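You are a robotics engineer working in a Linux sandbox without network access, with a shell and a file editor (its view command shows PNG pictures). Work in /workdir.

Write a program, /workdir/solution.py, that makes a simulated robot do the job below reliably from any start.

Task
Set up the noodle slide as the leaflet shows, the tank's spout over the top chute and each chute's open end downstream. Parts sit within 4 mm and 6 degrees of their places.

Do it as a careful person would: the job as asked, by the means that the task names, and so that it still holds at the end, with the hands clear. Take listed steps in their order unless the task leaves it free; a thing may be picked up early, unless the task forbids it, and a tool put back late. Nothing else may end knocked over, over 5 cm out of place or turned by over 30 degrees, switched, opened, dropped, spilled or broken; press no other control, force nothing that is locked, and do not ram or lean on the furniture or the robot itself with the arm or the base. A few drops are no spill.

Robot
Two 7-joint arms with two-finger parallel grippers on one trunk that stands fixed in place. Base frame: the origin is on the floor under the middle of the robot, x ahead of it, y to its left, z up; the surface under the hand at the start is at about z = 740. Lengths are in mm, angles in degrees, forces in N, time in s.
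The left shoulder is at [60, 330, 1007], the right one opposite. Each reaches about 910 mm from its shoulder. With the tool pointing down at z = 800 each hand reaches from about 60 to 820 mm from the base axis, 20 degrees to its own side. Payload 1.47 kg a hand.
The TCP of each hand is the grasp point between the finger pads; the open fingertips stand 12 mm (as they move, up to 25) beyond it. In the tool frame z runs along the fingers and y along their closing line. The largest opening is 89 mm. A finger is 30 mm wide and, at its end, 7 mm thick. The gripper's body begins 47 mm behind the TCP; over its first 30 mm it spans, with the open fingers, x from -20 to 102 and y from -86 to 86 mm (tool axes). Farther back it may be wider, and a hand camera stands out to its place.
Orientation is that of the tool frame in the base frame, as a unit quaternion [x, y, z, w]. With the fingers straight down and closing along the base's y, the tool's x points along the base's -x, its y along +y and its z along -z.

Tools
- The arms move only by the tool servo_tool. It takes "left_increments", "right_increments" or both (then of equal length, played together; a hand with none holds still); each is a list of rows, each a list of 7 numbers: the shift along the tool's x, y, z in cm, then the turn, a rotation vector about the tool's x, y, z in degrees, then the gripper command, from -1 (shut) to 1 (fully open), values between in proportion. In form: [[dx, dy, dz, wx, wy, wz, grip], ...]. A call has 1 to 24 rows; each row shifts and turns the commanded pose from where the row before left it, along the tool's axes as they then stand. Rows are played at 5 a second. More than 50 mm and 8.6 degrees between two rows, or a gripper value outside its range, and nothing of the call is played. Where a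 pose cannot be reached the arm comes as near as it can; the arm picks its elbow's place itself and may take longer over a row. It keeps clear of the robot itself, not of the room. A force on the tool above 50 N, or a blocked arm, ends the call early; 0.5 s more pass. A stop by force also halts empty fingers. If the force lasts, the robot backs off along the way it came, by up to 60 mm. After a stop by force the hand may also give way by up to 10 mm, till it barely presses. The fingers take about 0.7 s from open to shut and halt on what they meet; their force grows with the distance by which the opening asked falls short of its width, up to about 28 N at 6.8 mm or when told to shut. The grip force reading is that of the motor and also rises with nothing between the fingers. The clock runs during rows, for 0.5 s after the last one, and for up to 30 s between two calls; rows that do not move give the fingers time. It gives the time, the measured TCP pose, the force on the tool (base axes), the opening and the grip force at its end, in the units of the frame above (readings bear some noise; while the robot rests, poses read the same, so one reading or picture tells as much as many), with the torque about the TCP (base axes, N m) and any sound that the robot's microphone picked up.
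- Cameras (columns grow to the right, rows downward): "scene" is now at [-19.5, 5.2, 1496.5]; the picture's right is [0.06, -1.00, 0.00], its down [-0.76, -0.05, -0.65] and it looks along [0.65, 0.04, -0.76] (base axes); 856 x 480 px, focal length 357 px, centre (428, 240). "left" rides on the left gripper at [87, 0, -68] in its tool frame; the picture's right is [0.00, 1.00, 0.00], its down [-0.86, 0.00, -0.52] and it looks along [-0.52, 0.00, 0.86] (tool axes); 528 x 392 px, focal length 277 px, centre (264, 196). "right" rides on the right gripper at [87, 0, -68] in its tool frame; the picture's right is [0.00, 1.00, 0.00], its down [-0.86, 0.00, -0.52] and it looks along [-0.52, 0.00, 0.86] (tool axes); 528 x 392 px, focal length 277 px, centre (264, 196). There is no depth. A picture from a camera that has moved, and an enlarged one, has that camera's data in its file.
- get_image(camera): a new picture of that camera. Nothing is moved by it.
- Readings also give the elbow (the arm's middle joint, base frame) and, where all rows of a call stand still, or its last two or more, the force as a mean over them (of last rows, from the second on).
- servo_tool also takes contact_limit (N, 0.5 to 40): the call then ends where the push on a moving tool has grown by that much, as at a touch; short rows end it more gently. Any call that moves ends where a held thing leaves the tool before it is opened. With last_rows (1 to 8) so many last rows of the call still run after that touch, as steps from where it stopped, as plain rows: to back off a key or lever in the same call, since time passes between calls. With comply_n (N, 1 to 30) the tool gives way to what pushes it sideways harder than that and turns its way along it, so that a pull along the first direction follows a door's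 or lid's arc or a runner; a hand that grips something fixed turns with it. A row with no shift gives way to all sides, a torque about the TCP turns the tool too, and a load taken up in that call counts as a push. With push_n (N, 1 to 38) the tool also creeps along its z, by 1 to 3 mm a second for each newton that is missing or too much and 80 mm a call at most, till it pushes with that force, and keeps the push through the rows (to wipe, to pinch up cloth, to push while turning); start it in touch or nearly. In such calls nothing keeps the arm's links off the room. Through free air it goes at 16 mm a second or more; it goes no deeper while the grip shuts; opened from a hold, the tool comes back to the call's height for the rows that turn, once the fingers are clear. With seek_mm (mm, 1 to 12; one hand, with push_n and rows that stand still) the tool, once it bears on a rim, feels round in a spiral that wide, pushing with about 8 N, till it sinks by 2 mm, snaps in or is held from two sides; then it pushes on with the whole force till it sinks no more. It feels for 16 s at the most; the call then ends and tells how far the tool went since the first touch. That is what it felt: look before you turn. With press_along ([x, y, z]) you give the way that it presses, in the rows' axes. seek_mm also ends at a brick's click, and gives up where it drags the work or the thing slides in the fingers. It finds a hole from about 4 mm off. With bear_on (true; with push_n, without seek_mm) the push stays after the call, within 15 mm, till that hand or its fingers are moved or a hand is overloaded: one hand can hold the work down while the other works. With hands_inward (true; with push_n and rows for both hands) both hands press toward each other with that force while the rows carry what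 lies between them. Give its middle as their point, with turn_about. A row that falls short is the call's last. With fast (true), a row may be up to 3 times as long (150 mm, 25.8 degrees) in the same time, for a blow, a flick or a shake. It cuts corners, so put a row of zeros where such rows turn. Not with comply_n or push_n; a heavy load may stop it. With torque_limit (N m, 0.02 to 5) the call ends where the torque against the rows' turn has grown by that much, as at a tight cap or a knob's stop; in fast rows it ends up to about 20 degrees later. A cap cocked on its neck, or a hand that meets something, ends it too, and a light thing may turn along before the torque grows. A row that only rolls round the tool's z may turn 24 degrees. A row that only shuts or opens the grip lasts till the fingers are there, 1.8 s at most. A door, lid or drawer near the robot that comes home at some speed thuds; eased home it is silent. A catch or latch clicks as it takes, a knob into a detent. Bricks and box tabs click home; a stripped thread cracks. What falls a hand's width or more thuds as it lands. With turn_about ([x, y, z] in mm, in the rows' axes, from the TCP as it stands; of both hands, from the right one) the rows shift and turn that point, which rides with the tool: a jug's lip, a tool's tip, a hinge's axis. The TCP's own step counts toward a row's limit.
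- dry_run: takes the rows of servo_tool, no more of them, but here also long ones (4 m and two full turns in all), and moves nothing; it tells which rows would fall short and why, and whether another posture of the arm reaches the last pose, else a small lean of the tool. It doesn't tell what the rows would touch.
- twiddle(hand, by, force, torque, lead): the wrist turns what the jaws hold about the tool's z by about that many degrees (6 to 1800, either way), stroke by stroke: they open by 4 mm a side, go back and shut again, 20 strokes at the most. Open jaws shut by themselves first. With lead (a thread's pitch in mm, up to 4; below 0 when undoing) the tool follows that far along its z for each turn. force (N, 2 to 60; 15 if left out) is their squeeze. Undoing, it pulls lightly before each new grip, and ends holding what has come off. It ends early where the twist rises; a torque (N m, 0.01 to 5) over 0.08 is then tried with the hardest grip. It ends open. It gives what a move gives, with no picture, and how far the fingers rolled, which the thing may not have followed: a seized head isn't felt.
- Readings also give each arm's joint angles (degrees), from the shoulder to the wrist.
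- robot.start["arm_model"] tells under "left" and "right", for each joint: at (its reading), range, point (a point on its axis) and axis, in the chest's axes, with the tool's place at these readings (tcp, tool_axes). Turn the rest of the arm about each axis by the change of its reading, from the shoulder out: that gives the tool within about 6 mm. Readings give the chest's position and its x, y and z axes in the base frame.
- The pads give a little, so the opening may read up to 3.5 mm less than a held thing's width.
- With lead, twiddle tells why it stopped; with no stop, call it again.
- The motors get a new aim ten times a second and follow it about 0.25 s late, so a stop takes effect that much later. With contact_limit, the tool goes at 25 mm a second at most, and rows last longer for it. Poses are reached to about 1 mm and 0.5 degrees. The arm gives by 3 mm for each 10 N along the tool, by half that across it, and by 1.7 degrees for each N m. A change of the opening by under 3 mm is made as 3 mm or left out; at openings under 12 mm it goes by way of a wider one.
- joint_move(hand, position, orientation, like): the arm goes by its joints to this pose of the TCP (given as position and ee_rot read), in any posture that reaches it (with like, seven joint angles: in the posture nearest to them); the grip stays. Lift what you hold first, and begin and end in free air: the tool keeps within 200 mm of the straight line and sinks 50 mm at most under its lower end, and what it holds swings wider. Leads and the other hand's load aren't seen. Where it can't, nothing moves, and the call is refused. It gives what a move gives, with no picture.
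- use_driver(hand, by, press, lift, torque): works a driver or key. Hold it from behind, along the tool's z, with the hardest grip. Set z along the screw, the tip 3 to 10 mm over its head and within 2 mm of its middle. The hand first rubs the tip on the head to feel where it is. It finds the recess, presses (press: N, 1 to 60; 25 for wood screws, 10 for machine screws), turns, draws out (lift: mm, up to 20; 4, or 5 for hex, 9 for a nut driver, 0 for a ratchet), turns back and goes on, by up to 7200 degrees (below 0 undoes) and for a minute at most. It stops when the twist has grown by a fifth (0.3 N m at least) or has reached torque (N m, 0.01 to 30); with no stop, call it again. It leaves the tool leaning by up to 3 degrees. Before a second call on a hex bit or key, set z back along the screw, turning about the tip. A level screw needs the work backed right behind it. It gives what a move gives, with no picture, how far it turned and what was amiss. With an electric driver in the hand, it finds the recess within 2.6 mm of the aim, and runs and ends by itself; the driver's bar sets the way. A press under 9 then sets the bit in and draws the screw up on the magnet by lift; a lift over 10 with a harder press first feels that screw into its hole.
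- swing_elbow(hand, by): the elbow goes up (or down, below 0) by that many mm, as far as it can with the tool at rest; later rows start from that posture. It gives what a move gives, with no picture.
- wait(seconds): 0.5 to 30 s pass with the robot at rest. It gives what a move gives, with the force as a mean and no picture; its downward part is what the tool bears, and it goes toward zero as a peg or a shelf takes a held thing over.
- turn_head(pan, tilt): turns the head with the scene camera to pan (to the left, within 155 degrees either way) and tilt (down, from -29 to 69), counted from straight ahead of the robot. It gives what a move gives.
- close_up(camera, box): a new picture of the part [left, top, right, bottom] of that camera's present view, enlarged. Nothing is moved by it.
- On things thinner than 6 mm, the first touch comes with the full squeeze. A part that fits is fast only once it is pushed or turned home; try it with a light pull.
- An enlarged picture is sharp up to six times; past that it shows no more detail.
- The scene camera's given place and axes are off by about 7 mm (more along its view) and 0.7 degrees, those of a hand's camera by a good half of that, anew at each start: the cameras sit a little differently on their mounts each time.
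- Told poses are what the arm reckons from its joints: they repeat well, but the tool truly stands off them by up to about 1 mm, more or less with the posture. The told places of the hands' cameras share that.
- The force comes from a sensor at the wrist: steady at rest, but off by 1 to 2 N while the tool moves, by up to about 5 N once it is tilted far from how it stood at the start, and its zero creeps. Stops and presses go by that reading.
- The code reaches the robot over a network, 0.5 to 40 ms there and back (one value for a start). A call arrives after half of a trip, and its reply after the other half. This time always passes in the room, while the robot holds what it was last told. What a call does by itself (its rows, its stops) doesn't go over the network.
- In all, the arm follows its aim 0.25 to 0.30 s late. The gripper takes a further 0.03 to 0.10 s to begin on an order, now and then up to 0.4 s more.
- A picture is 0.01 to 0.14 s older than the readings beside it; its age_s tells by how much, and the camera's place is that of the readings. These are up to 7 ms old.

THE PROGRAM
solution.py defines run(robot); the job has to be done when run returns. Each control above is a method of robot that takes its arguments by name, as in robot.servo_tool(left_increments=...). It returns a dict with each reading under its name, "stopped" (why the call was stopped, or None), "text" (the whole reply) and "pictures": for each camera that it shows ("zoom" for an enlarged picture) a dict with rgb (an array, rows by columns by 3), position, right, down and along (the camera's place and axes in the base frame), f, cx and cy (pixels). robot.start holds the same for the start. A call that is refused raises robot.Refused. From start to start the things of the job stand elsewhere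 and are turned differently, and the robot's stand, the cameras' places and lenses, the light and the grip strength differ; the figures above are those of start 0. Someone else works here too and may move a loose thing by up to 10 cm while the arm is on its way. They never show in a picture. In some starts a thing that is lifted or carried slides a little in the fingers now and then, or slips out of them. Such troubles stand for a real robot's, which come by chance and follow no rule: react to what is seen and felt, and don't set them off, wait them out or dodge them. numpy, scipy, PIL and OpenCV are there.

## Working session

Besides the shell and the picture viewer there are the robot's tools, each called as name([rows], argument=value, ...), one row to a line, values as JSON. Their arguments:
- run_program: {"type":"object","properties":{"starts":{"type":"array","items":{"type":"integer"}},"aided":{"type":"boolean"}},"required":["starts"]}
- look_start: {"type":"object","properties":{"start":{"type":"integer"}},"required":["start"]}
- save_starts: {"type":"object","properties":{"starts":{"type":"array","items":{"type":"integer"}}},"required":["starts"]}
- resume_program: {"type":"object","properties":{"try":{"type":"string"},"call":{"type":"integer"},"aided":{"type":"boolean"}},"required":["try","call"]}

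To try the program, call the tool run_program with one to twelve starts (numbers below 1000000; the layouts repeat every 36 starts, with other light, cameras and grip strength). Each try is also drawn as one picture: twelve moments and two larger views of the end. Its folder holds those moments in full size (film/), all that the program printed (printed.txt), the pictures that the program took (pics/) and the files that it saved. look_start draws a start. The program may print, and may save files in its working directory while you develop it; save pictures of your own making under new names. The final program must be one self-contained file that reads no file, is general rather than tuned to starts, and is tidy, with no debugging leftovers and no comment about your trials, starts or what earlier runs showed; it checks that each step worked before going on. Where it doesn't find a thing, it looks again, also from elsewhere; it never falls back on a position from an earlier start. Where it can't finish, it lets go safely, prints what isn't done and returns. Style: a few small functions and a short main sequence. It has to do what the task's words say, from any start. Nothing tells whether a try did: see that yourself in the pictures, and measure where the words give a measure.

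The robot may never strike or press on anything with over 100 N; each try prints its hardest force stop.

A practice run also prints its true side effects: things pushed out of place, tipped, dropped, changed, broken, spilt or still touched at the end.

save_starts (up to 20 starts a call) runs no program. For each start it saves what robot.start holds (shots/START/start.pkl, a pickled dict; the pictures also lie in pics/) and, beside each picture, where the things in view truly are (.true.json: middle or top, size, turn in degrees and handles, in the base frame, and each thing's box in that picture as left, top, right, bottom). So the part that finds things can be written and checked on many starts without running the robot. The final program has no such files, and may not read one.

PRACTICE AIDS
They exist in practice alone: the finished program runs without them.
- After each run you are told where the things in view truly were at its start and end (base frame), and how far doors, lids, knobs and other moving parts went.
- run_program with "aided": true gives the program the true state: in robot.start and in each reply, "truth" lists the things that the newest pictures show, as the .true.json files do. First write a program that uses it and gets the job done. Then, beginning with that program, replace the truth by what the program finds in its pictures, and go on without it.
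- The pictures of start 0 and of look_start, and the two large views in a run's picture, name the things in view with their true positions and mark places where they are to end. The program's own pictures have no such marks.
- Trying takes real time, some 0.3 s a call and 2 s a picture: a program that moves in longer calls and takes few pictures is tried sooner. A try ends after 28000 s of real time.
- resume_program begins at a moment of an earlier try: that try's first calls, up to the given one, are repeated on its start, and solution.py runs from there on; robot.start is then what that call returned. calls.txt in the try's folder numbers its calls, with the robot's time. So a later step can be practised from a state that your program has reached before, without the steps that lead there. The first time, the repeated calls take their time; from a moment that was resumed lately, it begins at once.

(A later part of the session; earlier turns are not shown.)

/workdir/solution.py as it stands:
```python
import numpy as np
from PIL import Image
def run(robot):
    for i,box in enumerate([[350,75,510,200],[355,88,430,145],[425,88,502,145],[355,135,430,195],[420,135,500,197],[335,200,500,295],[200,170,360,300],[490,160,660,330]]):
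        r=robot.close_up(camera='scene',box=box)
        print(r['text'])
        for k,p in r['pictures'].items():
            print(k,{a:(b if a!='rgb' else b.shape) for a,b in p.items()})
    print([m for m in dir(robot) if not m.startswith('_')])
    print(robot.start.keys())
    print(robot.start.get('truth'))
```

View /workdir/runs/003_start0/film.png

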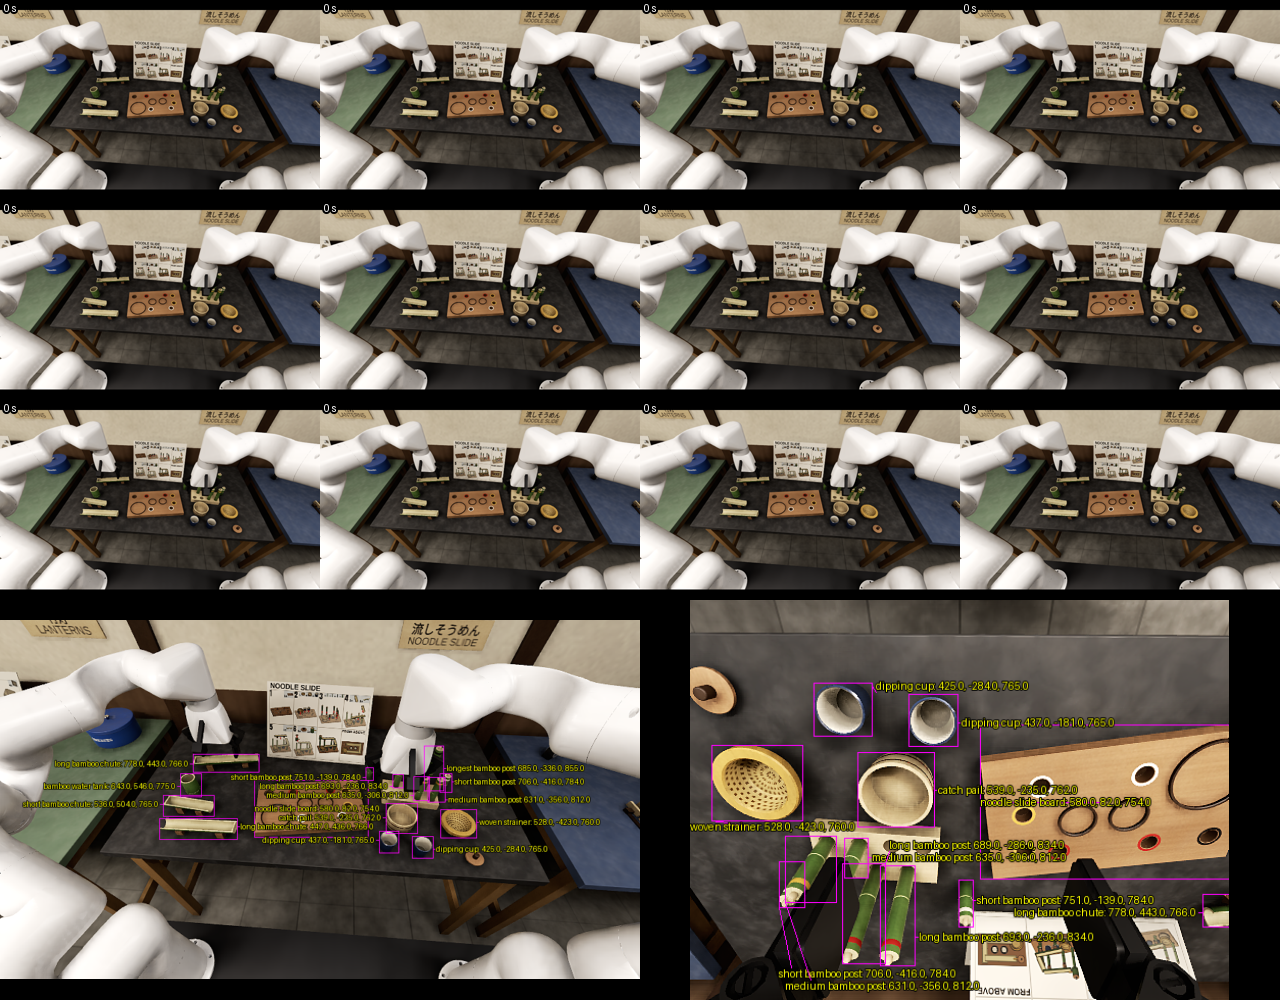

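View /workdir/runs/003_start0/pics/001_zoom.png

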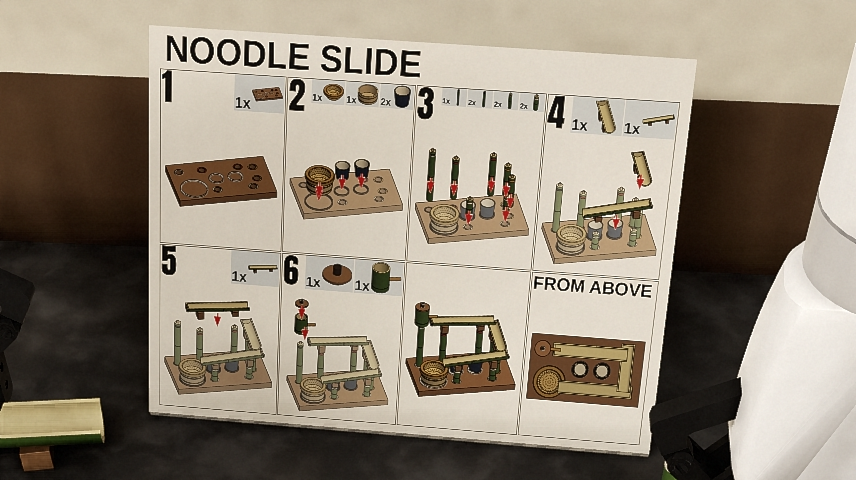

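View /workdir/runs/003_start0/pics/002_zoom.png

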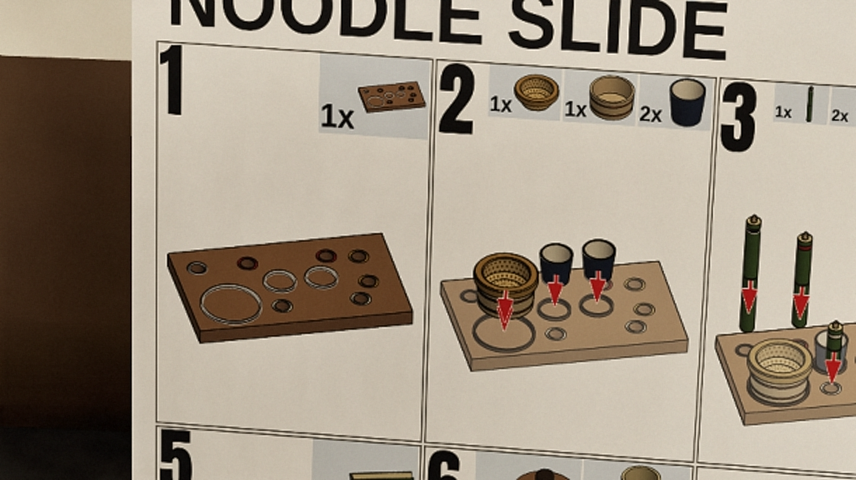

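View /workdir/runs/003_start0/pics/003_zoom.png

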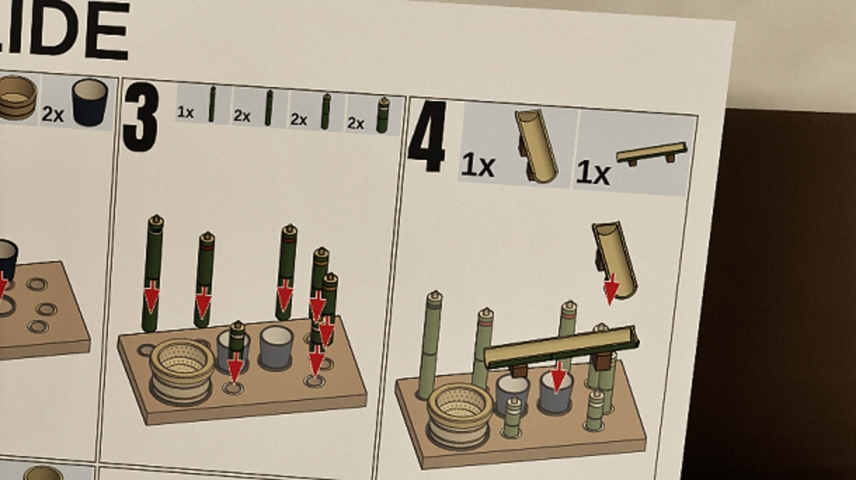

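View /workdir/runs/003_start0/pics/004_zoom.png

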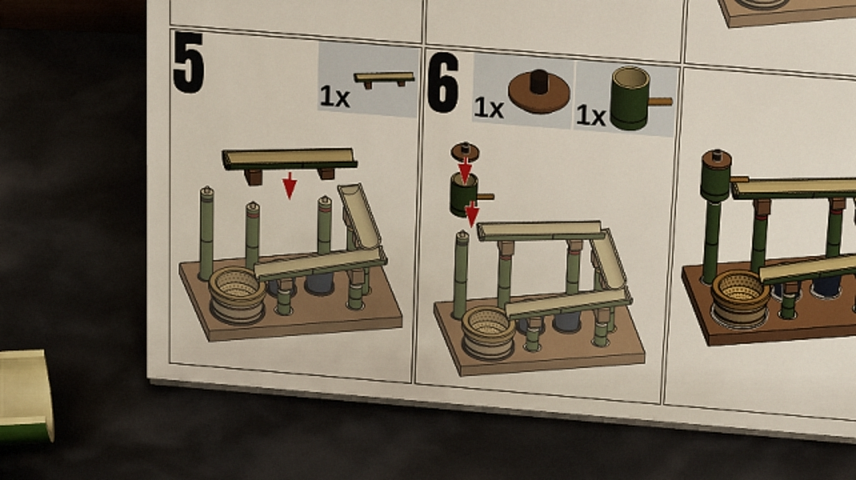

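View /workdir/runs/003_start0/pics/005_zoom.png

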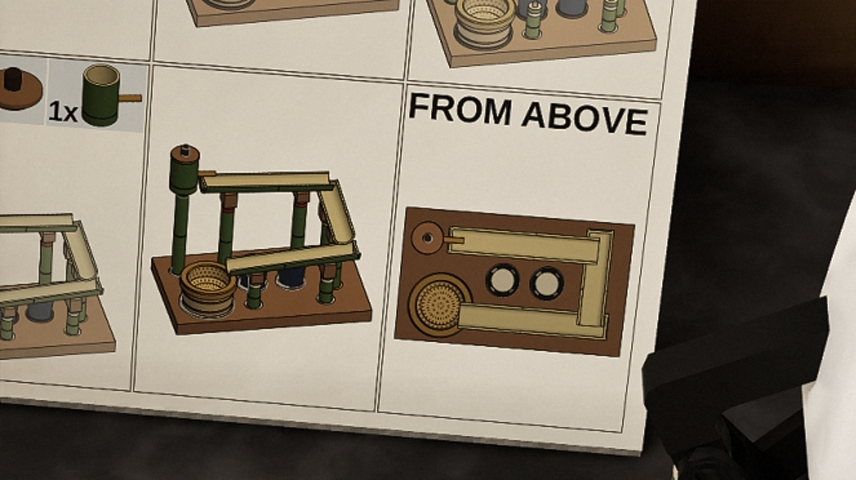

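View /workdir/runs/003_start0/pics/006_zoom.png

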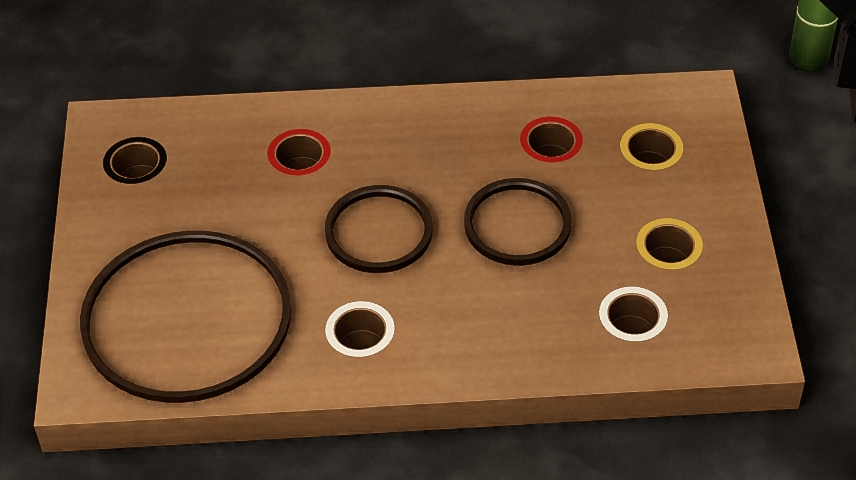

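View /workdir/runs/003_start0/pics/007_zoom.png

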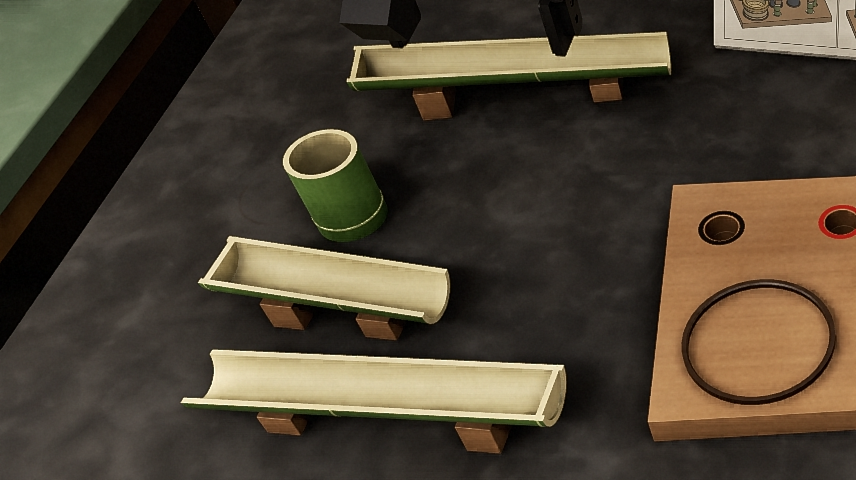

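View /workdir/runs/003_start0/pics/008_zoom.png

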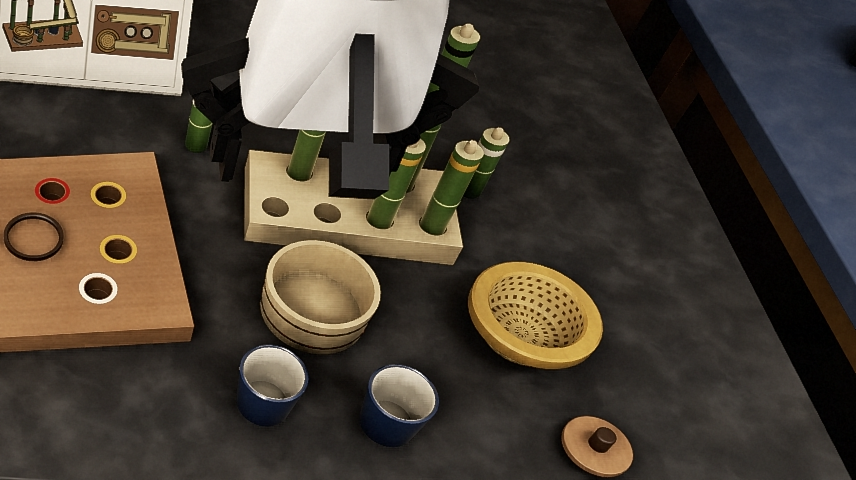

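View /workdir/pics/m0.png

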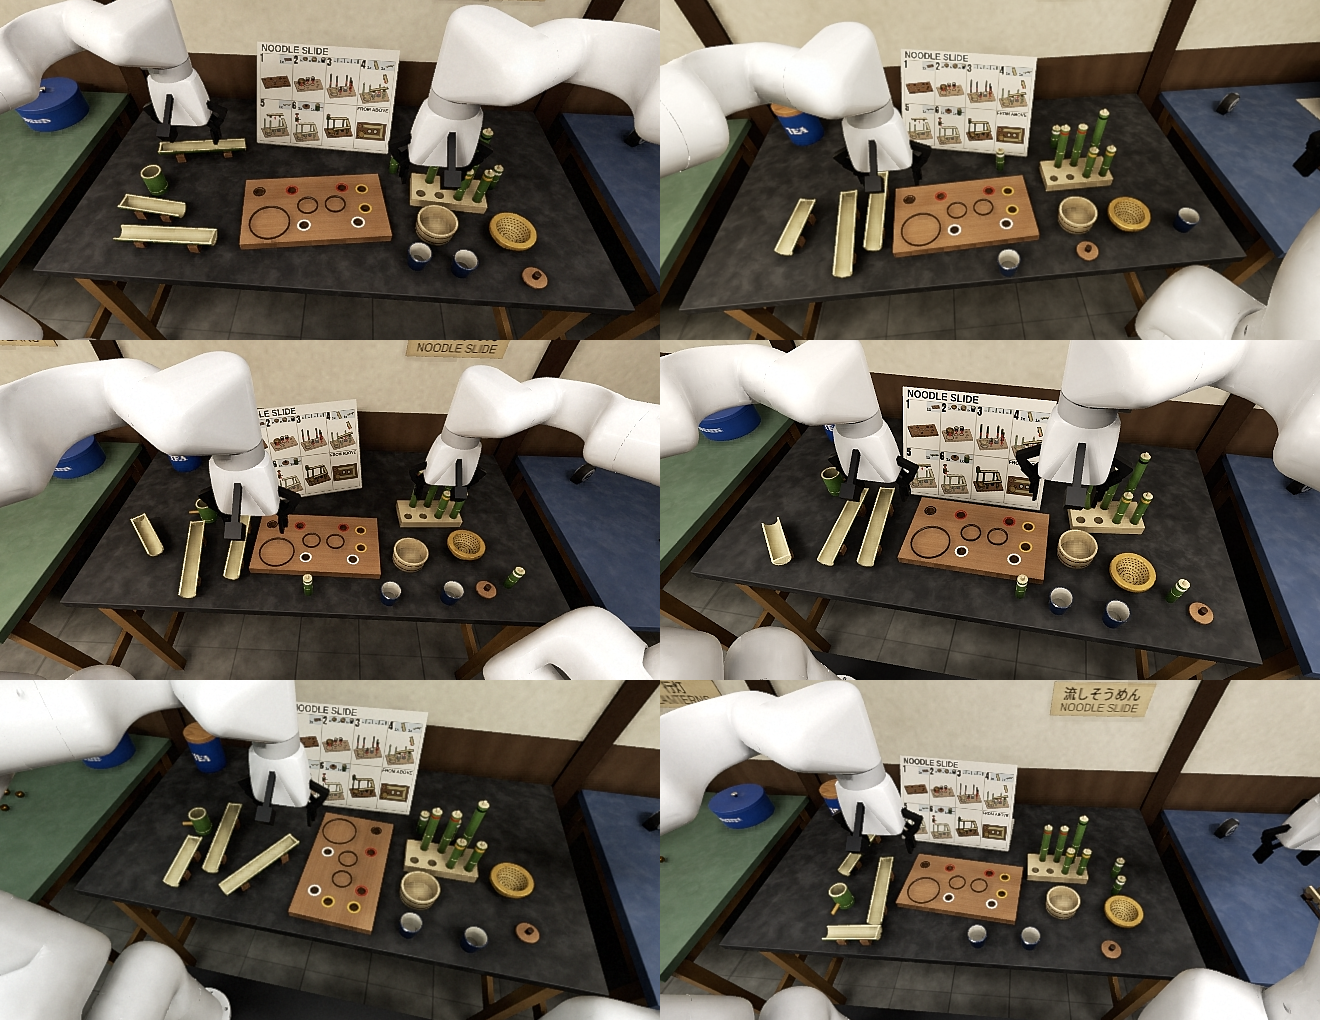

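View /workdir/pics/m6.png

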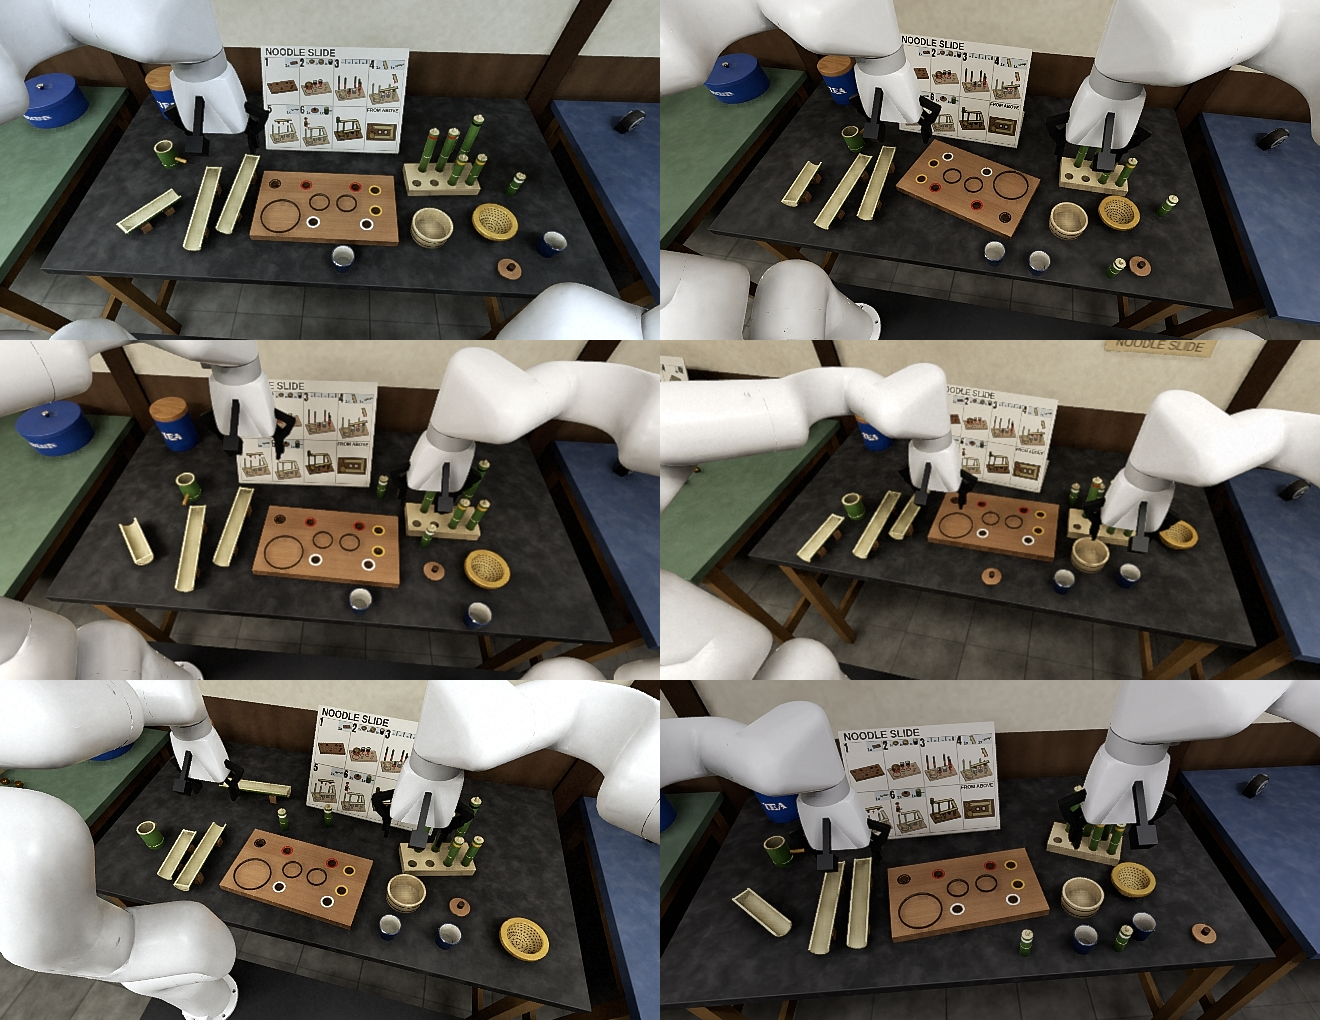

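View /workdir/pics/m12.png

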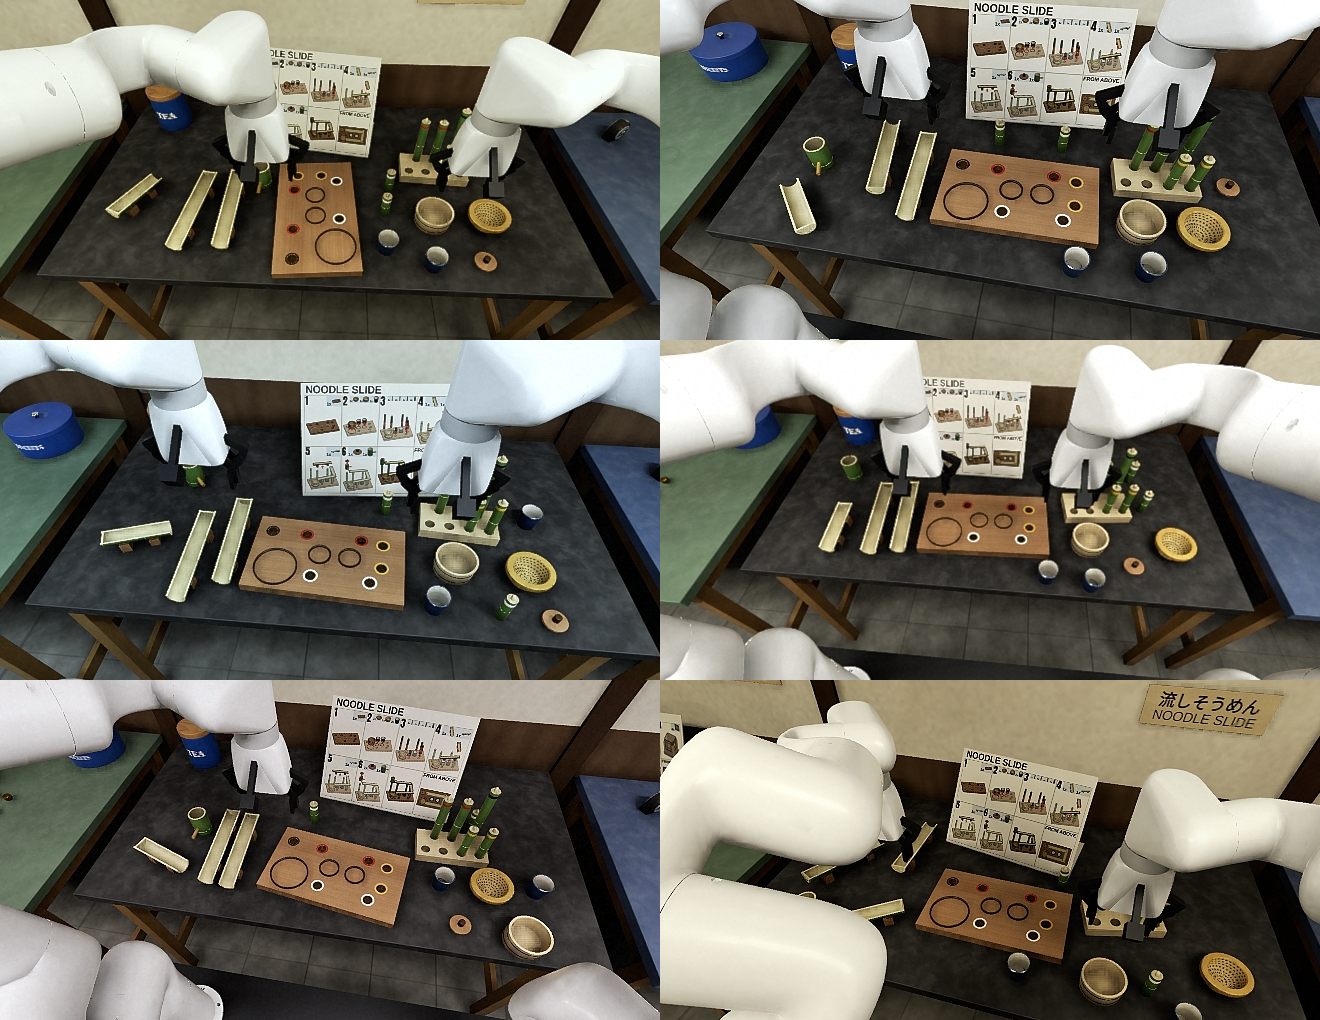

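```bash
cd /workdir; python3 - <<'EOF'
import json,pickle
for i in range(20):
    th={}
    for c in ['scene','left','right']:
        for t in json.load(open(f'shots/{i}/pics/000_{c}.true.json'))['things']:
            th[(t['name'],tuple(t['centre']))]=t
    s=pickle.load(open(f'shots/{i}/start.pkl','rb'))
    print(i,len(th),'L',s['left_position'],'R',s['right_position'],s['head pan, tilt'],s['chest position'], 'f',s['pictures']['scene']['f'],s['pictures']['left']['f'])
    sh={'noodle slide board':'B','short bamboo post':'ps','medium bamboo post':'pm','long bamboo post':'pl','longest bamboo post':'pL','long bamboo chute':'CL','short bamboo chute':'CS','catch pail':'pail','woven strainer':'str','dipping cup':'cup','bamboo water tank':'tank'}
    print('   ',' '.join(f"{sh.get(t['name'],t['name'])}({t['centre'][0]:.0f},{t['centre'][1]:.0f},{t['yaw']:.0f},z{t['foot_top_z'][0]:.0f})" for t in th.values()))
EOF
```

```text
0 16 L [563.1, 338.5, 1000.2] R [438.0, -149.7, 1039.8] [3.6, 49.6] [0.1, 0.0, 1007.1] f 357.0 276.6
    B(580,82,-82,z740) ps(706,-416,63,z740) ps(751,-139,142,z740) pm(635,-306,-95,z746) pm(631,-356,-95,z746) pl(693,-236,-95,z746) pl(689,-286,-95,z746) pL(685,-336,-95,z746) CL(778,443,-77,z740) CS(536,504,-94,z740) CL(447,436,88,z740) pail(539,-235,-89,z740) str(528,-423,7,z740) cup(437,-181,80,z740) cup(425,-284,149,z740) tank(643,546,40,z740)
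1 16 L [441.4, 138.4, 1027.7] R [328.5, -626.7, 1095.2] [-6.0, 49.9] [-0.1, 0.0, 1006.9] f 335.4 276.6
    B(557,10,-88,z740) ps(820,-308,165,z740) ps(733,-114,-69,z740) pm(649,-366,-89,z746) pm(650,-416,-89,z746) pl(700,-291,-89,z746) pl(701,-341,-89,z746) pL(702,-391,-89,z746) CL(582,246,-179,z740) CS(544,452,170,z740) CL(513,318,-175,z740) pail(507,-299,-92,z740) str(492,-437,160,z740) cup(457,-583,-136,z740) cup(377,-92,50,z740) tank(848,315,89,z740)
2 16 L [365.0, 141.7, 1077.3] R [551.7, -253.3, 999.7] [2.0, 50.8] [0.1, 0.0, 1007.0] f 306.2 276.6
    B(577,47,-91,z740) ps(410,61,153,z740) ps(460,-508,64,z740) pm(701,-347,-87,z746) pm(703,-397,-87,z746) pl(749,-270,-87,z746) pl(751,-320,-87,z746) pL(754,-369,-87,z746) CL(561,283,-178,z740) CS(570,571,-140,z740) CL(496,403,-170,z740) pail(538,-233,-83,z740) str(580,-408,-91,z740) cup(401,-161,77,z740) cup(410,-329,42,z740) tank(682,435,91,z740)
3 16 L [423.1, 294.6, 1009.3] R [387.3, -55.7, 1094.2] [9.6, 53.0] [-0.1, 0.1, 1007.0] f 337.1 276.6
    B(529,124,-91,z740) ps(430,-378,-155,z740) ps(379,-12,159,z740) pm(642,-254,-82,z746) pm(649,-303,-82,z746) pl(684,-172,-82,z746) pl(690,-222,-82,z746) pL(697,-272,-82,z746) CL(510,398,-174,z740) CS(411,640,42,z740) CL(497,486,180,z740) pail(526,-144,-94,z740) str(473,-281,12,z740) cup(363,-107,121,z740) cup(350,-234,86,z740) tank(658,575,-48,z740)
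4 16 L [416.4, 202.7, 1043.2] R [485.8, -621.7, 1004.0] [12.3, 55.7] [-0.0, 0.2, 1007.0] f 318.0 276.6
    B(531,94,177,z740) ps(714,-203,25,z740) ps(724,-110,-176,z740) pm(581,-197,-90,z746) pm(581,-247,-90,z746) pl(634,-122,-90,z746) pl(633,-172,-90,z746) pL(633,-222,-90,z746) CL(471,329,145,z740) CS(440,550,180,z740) CL(552,474,-176,z740) pail(480,-116,-76,z740) str(562,-358,-161,z740) cup(367,-98,-73,z740) cup(360,-251,-174,z740) tank(590,587,100,z740)
5 16 L [388.6, 252.3, 1100.1] R [482.4, -626.3, 1026.8] [4.6, 51.0] [0.1, 0.0, 1006.9] f 287.4 276.6
    B(560,146,-96,z740) ps(573,-357,174,z740) ps(650,-369,78,z740) pm(634,-197,-91,z746) pm(633,-247,-91,z746) pl(687,-123,-91,z746) pl(686,-173,-91,z746) pL(685,-223,-91,z746) CL(514,402,-172,z740) CS(347,435,92,z740) CL(702,533,169,z740) pail(507,-177,-83,z740) str(482,-357,98,z740) cup(366,76,-81,z740) cup(370,-74,-39,z740) tank(457,521,170,z740)
6 16 L [413.2, 208.7, 1079.7] R [447.7, -670.9, 1039.7] [3.6, 52.8] [0.0, -0.1, 1007.0] f 332.6 276.6
    B(520,40,-90,z740) ps(765,-337,41,z740) ps(599,-481,-167,z740) pm(609,-314,-86,z746) pm(612,-364,-86,z746) pl(656,-236,-86,z746) pl(659,-285,-86,z746) pL(663,-335,-86,z746) CL(541,280,173,z740) CS(461,500,-36,z740) CL(488,364,-179,z740) pail(455,-235,-79,z740) str(478,-400,-70,z740) cup(419,-524,-97,z740) cup(351,-11,142,z740) tank(665,512,-105,z740)
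7 16 L [393.8, 244.5, 1061.2] R [374.3, -116.2, 1074.8] [9.0, 55.7] [0.1, 0.1, 1007.1] f 300.5 276.6
    B(510,145,72,z740) ps(502,-425,87,z740) ps(291,-265,163,z740) pm(577,-255,-92,z746) pm(575,-305,-92,z746) pl(631,-182,-92,z746) pl(629,-232,-92,z746) pL(628,-282,-92,z746) CL(466,408,-178,z740) CS(424,623,3,z740) CL(421,491,172,z740) pail(420,-152,-87,z740) str(466,-292,-86,z740) cup(280,-79,-84,z740) cup(289,35,-87,z740) tank(635,547,-8,z740)
8 16 L [462.2, 180.8, 1072.1] R [431.1, -169.9, 997.8] [5.0, 55.6] [-0.0, 0.0, 1007.1] f 317.6 276.6
    B(463,30,-91,z740) ps(493,-238,-45,z740) ps(666,-116,84,z740) pm(544,-315,-90,z746) pm(544,-365,-90,z746) pl(596,-240,-90,z746) pl(596,-290,-90,z746) pL(596,-340,-90,z746) CL(492,297,177,z740) CS(414,548,41,z740) CL(412,394,-171,z740) pail(766,-292,-101,z740) str(407,-382,66,z740) cup(289,-58,139,z740) cup(276,-334,91,z740) tank(602,472,-179,z740)
9 16 L [481.2, 231.9, 1004.7] R [436.6, -153.7, 1017.7] [11.6, 49.5] [-0.0, 0.2, 1007.0] f 323.9 276.6
    B(666,135,-90,z740) ps(831,-179,2,z740) ps(814,-99,173,z740) pm(684,-216,-90,z746) pm(684,-266,-90,z746) pl(737,-141,-90,z746) pl(737,-191,-90,z746) pL(736,-241,-90,z746) CL(650,402,-2,z740) CS(485,626,170,z740) CL(574,486,178,z740) pail(582,-154,-87,z740) str(712,-411,133,z740) cup(472,-85,109,z740) cup(525,-256,82,z740) tank(639,594,7,z740)
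10 16 L [463.1, 428.7, 995.1] R [390.1, -29.8, 1049.0] [14.4, 56.9] [-0.1, 0.1, 1007.0] f 317.6 276.6
    B(433,237,-95,z740) ps(599,336,-130,z740) ps(654,206,-159,z740) pm(567,-168,-75,z746) pm(580,-216,-75,z746) pl(598,-82,-75,z746) pl(611,-130,-75,z746) pL(624,-179,-75,z746) CL(722,482,88,z740) CS(402,590,-179,z740) CL(419,521,3,z740) pail(438,-64,-98,z740) str(377,-357,80,z740) cup(337,-180,173,z740) cup(325,-37,-40,z740) tank(460,713,26,z740)
11 16 L [493.0, 204.7, 992.0] R [400.8, -232.9, 1100.7] [-4.8, 48.9] [-0.0, -0.0, 1007.0] f 375.6 276.6
    B(593,-6,-82,z740) ps(401,-350,177,z740) ps(408,-133,-6,z740) pm(707,-370,-113,z746) pm(688,-417,-113,z746) pl(784,-322,-113,z746) pl(765,-368,-113,z746) pL(745,-414,-113,z746) CL(568,249,-177,z740) CS(547,475,-130,z740) CL(560,323,180,z740) pail(537,-295,-113,z740) str(580,-440,-175,z740) cup(414,-269,-24,z740) cup(437,-412,-75,z740) tank(756,474,-78,z740)
12 16 L [440.4, 142.3, 1036.2] R [455.5, -254.0, 1002.0] [2.6, 49.2] [0.1, 0.0, 1007.0] f 342.4 276.6
    B(563,59,4,z740) ps(669,-149,97,z740) ps(578,-132,21,z740) pm(722,-313,-94,z746) pm(719,-363,-94,z746) pl(779,-241,-94,z746) pl(775,-291,-94,z746) pL(772,-341,-94,z746) CL(560,295,180,z740) CS(588,569,-23,z740) CL(551,394,172,z740) pail(559,-261,-93,z740) str(559,-409,93,z740) cup(463,-129,-20,z740) cup(418,-244,-174,z740) tank(665,229,178,z740)
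13 16 L [439.8, 241.6, 1053.3] R [438.8, -146.8, 1060.8] [10.9, 55.1] [-0.1, -0.1, 1007.0] f 378.0 276.6
    B(520,40,-90,z740) ps(695,-54,-123,z740) ps(691,113,19,z740) pm(598,-313,-86,z746) pm(602,-363,-86,z746) pl(645,-235,-86,z746) pl(649,-284,-86,z746) pL(652,-334,-86,z746) CL(526,289,-178,z740) CS(384,533,42,z740) CL(573,389,10,z740) pail(482,-242,-78,z740) str(485,-374,-90,z740) cup(355,-101,172,z740) cup(370,-255,-12,z740) tank(527,550,-161,z740)
14 16 L [457.2, 262.6, 1062.0] R [439.6, -142.3, 1047.1] [4.6, 50.1] [0.0, -0.0, 1006.9] f 369.9 276.6
    B(530,59,-93,z740) ps(712,-87,137,z740) ps(413,-340,129,z740) pm(650,-301,-95,z746) pm(646,-351,-95,z746) pl(708,-231,-95,z746) pl(704,-281,-95,z746) pL(700,-331,-95,z746) CL(560,295,180,z740) CS(548,542,-67,z740) CL(505,381,179,z740) pail(536,-252,-89,z740) str(522,-422,-84,z740) cup(425,-196,-101,z740) cup(706,-468,-153,z740) tank(785,466,-136,z740)
15 16 L [426.1, 180.1, 1042.5] R [445.0, -127.2, 1019.6] [5.3, 53.8] [0.1, 0.1, 1007.1] f 307.8 276.6
    B(566,65,-88,z740) ps(809,-413,42,z740) ps(674,-428,51,z740) pm(637,-308,-85,z746) pm(642,-358,-85,z746) pl(682,-228,-85,z746) pl(687,-278,-85,z746) pL(692,-328,-85,z746) CL(563,307,-177,z740) CS(501,499,180,z740) CL(551,386,-178,z740) pail(522,-245,105,z740) str(524,-487,-1,z740) cup(386,-241,177,z740) cup(400,-120,-2,z740) tank(762,550,39,z740)
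16 16 L [450.7, 216.4, 1022.3] R [382.1, -567.9, 1081.1] [10.0, 56.2] [-0.1, 0.0, 1007.0] f 318.8 276.6
    B(479,82,-99,z740) ps(672,177,-41,z740) ps(713,-301,-123,z740) pm(594,-265,-90,z746) pm(594,-315,-90,z746) pl(646,-190,-90,z746) pl(646,-240,-90,z746) pL(646,-290,-90,z746) CL(504,361,180,z740) CS(443,576,-109,z740) CL(510,423,180,z740) pail(356,-408,-92,z740) str(491,-337,-96,z740) cup(494,-211,126,z740) cup(509,-463,-33,z740) tank(569,518,176,z740)
17 16 L [491.9, 372.0, 1019.5] R [451.3, -101.1, 991.6] [15.4, 45.1] [0.1, -0.1, 1007.0] f 359.7 276.6
    B(614,160,-91,z740) ps(758,3,-96,z740) ps(478,-224,-75,z740) pm(658,-196,-77,z746) pm(669,-245,-77,z746) pl(691,-111,-77,z746) pl(703,-160,-77,z746) pL(714,-208,-77,z746) CL(792,468,-1,z740) CS(499,464,121,z740) CL(672,646,-28,z740) pail(465,-122,83,z740) str(554,-392,-20,z740) cup(420,-291,180,z740) cup(449,69,167,z740) tank(458,641,161,z740)
18 16 L [430.6, 288.0, 1023.2] R [456.7, -76.3, 1018.1] [7.3, 52.9] [-0.1, 0.0, 1006.9] f 313.9 276.6
    B(595,154,87,z740) ps(722,-149,-58,z740) pm(587,-190,-87,z746) pm(589,-240,-87,z746) pl(635,-112,-87,z746) pl(637,-162,-87,z746) pL(640,-212,-87,z746) CL(531,407,-179,z740) CS(438,623,-98,z740) CL(558,580,96,z740) pail(473,-146,-88,z740) str(471,-289,-93,z740) cup(365,-33,161,z740) cup(396,70,-160,z740) tank(684,569,-119,z740) tank lid(356,-282,-36,z740)
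19 16 L [445.9, 362.0, 1018.7] R [505.5, -590.6, 1017.4] [3.0, 49.3] [-0.1, 0.0, 1007.1] f 301.2 276.6
    B(582,176,-88,z740) ps(478,-189,173,z740) ps(892,-181,88,z740) pm(651,-162,-89,z746) pm(652,-212,-89,z746) pl(702,-86,-89,z746) pl(703,-136,-89,z746) pL(703,-186,-89,z746) CL(634,505,176,z740) CS(573,654,80,z740) CL(466,658,90,z740) pail(516,-102,-90,z740) str(578,-332,-107,z740) cup(414,33,-101,z740) cup(411,-155,54,z740) tank(720,604,7,z740)
```

```bash
mkdir -p /workdir/dev; cd /workdir/dev; cat > kin0.py <<'EOF'
import pickle, numpy as np
from scipy.spatial.transform import Rotation as Rot
np.set_printoptions(precision=2,suppress=True,linewidth=150)
for st in [0,1,4]:
  s=pickle.load(open(f'../shots/{st}/start.pkl','rb'))
  for side in ['left','right']:
    m=s['arm_model'][side]
    P=np.array(m['point']);A=np.array(m['axis']);q=-np.radians(m['at'])
    R=np.eye(3);t=np.zeros(3);Po=[];Ao=[]
    for i in range(7):
        Po.append(R@P[i]+t);Ao.append(R@A[i])
        Ri=Rot.from_rotvec(A[i]/np.linalg.norm(A[i])*q[i]).as_matrix()
        t=R@(P[i]-Ri@P[i])+t;R=R@Ri
    if st==0: print(side);print(np.c_[np.array(Po),np.array(Ao)])
    print(side,R@m['tcp']+t,(R@np.array(m['tool_axes']).T).ravel(), np.array(m['tcp'])+s['chest position']-s[side+'_position'])
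EOF
python3 kin0.py
```

```text
left
[[ 60.   330.     0.     0.     0.    -1.  ]
 [ 60.   330.     0.     0.     1.     0.  ]
 [ 59.98 330.02 293.03   0.    -0.    -1.  ]
 [112.44 329.94 293.     0.     1.    -0.  ]
 [ 34.98 330.   635.52  -0.     0.    -1.  ]
 [ 34.98 330.   635.52   0.     1.     0.  ]
 [-41.06 329.98 732.48   0.    -0.    -1.  ]]
left [-41.08 329.96 882.28] [-1. -0. -0.  0. -1.  0. -0.  0.  1.] [-0.2  0.   0.2]
right
[[  60.   -330.      0.      0.      0.      1.  ]
 [  60.   -330.      0.      0.      1.      0.  ]
 [  60.03 -329.95  292.96   -0.     -0.      1.  ]
 [ 112.57 -329.97  293.03   -0.      1.      0.  ]
 [  35.12 -330.02  635.54    0.     -0.      1.  ]
 [  35.12 -330.02  635.54   -0.      1.      0.  ]
 [ -40.9  -330.08  732.52    0.     -0.      1.  ]]
right [ -40.97 -330.12  882.32] [-1. -0.  0.  0. -1. -0.  0. -0.  1.] [0.1 0.2 0. ]
left [-40.87 329.92 882.29] [-1. -0.  0.  0. -1.  0.  0.  0.  1.] [ 0.   0.  -0.2]
right [ -41.06 -329.96  882.23] [-1.  0. -0. -0. -1. -0. -0. -0.  1.] [-0.1  0.1 -0.1]
left [-41.04 330.06 882.29] [-1.  0. -0. -0. -1.  0. -0.  0.  1.] [-0.1  0.3 -0.1]
right [ -41.03 -329.85  882.17] [-1.  0. -0. -0. -1.  0. -0.  0.  1.] [0.4 0.3 0.2]
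```

```bash
cd /workdir/dev; cat > base0.py <<'EOF'
import pickle, time
import numpy as np
from scipy.spatial.transform import Rotation as Rot
np.set_printoptions(precision=2,suppress=True,linewidth=150)
SH={'left':np.array([60.,330,1007]),'right':np.array([60.,-330,1007])}
def pose(p,R):
    T=np.eye(4);T[:3,:3]=R;T[:3,3]=p;return T
def tool(yaw,pitch=0,roll=0):
    return Rot.from_euler('ZYX',[yaw,-pitch,180+roll],degrees=True).as_matrix()
def posture(side,T):
    z=T[:3,2]; w=T[:3,3]-247*z-SH[side]
    az=np.arctan2(w[1],w[0]); out=np.array([np.cos(az),np.sin(az),0])
    u=out-z*(out@z);u/=np.linalg.norm(u); w=w-76*u
    r,h=w@out,w[2]; d=min(np.hypot(r,h),648)
    a,b=297.7,351.2
    q2=np.pi/2-np.arctan2(h,r)-np.arccos((a*a+d*d-b*b)/(2*a*d))-np.arctan2(52.5,293)
    q4=np.pi-np.arccos((a*a+b*b-d*d)/(2*a*b))+np.arctan2(52.5,293)+np.arctan2(77.5,342.5)
    q6=np.arctan2(z@out,z[2])%(2*np.pi)-q2-q4
    q7=np.arctan2(np.cross(u,T[:3,0])@z,u@T[:3,0])
    s=-1 if side=='left' else 1
    return np.degrees([s*az,q2,0,q4,0,q6,s*q7])
class Bot:
    def __init__(s,robot):
        s.r=robot;s.last=robot.start;s.grip={'left':1,'right':1};s.log=[]
    def call(s,name,**k):
        t=time.time()
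        r=getattr(s.r,name)(**k)
        if 'left_position' in r: s.last=r
        s.log.append((name,k,r))
        return r
    def T(s,side):
        return pose(s.last[side+'_position'],Rot.from_quat(s.last[side+'_ee_rot']).as_matrix())
    def show(s,side,tag=''):
        r=s.last
        print(tag,'t',r['t'],side,r[side+'_position'],'q',r[side+'_joint angles'],'elb',r[side+'_elbow'],'F',r[side+'_ft_force'],'w',r[side+'_gripper_width'],r[side+'_grasp_force'],r['stopped'])
    def jump(s,side,T):
        r=s.call('joint_move',hand=side,position=T[:3,3].tolist(),orientation=Rot.from_matrix(T[:3,:3]).as_quat().tolist(),like=posture(side,T).tolist())
        s.show(side,'jump');return r
    def move(s,side,T,step=40,turn=8,grip=None,**k):
        if grip is not None:s.grip[side]=grip
        A=s.T(side); rv=Rot.from_matrix(A[:3,:3].T@T[:3,:3]).as_rotvec()
        n=int(max(1,np.ceil(np.linalg.norm(T[:3,3]-A[:3,3])/step),np.ceil(np.degrees(np.linalg.norm(rv))/turn)))
        P=[pose(A[:3,3]+(T[:3,3]-A[:3,3])*i/n,A[:3,:3]@Rot.from_rotvec(rv*i/n).as_matrix()) for i in range(n+1)]
        rows=[]
        for a,b in zip(P,P[1:]):
            D=np.linalg.inv(a)@b
            rows.append([*(D[:3,3]/10),*Rot.from_matrix(D[:3,:3]).as_rotvec(degrees=True),s.grip[side]])
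        for i in range(0,len(rows),24):
            r=s.call('servo_tool',**{side+'_increments':np.array(rows[i:i+24]).tolist()},**k)
            if r['stopped']:break
        E=np.linalg.inv(T)@s.T(side)
        print('   err',E[:3,3],Rot.from_matrix(E[:3,:3]).as_rotvec(degrees=True), list(r.get('pictures',{})))
        s.show(side,'move');return r
    def setgrip(s,side,w):
        s.grip[side]=float(np.clip(w/89*2-1,-1,1))
        r=s.call('servo_tool',**{side+'_increments':[[0,0,0,0,0,0,s.grip[side]]]});s.show(side,'grip');return r
    def pic(s,cam,box=None):
        r=s.call('get_image',camera=cam) if box is None else s.call('close_up',camera=cam,box=box)
        return list(r['pictures'].values())[0]
    def save(s):
        pickle.dump(s.log,open('log.pkl','wb'))
EOF
cat > ex1.py <<'EOF'
def run(robot):
    b=Bot(robot)
    t0=time.time()
    for side,sg in (('left',1),('right',-1)):
        T=b.T(side);T[2,3]=1180;b.move(side,T)
        print(b.last['text'])
        b.jump(side,pose([230,sg*680,1150],tool(sg*64)))
        print(b.last['text'])
    print('real',time.time()-t0);t0=time.time()
    b.call('turn_head',pan=0,tilt=50)
    b.pic('scene')
    print('real',time.time()-t0);t0=time.time()
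    for yaw in (0,90,-90):
        b.move('left',pose([520,82,1100],tool(-28+yaw*0.5)))
        b.move('left',pose([520,82,960],tool(-28+yaw)))
        b.pic('left')
    print('real',time.time()-t0);t0=time.time()
    b.pic('scene')
    print(b.call('dry_run',left_increments=[[30,0,0,0,0,0,1],[30,0,0,0,0,0,1],[0,0,0,0,0,90,1]]))
    b.save()
EOF
cat base0.py ex1.py > ../solution.py
```

```text
(no output)
```

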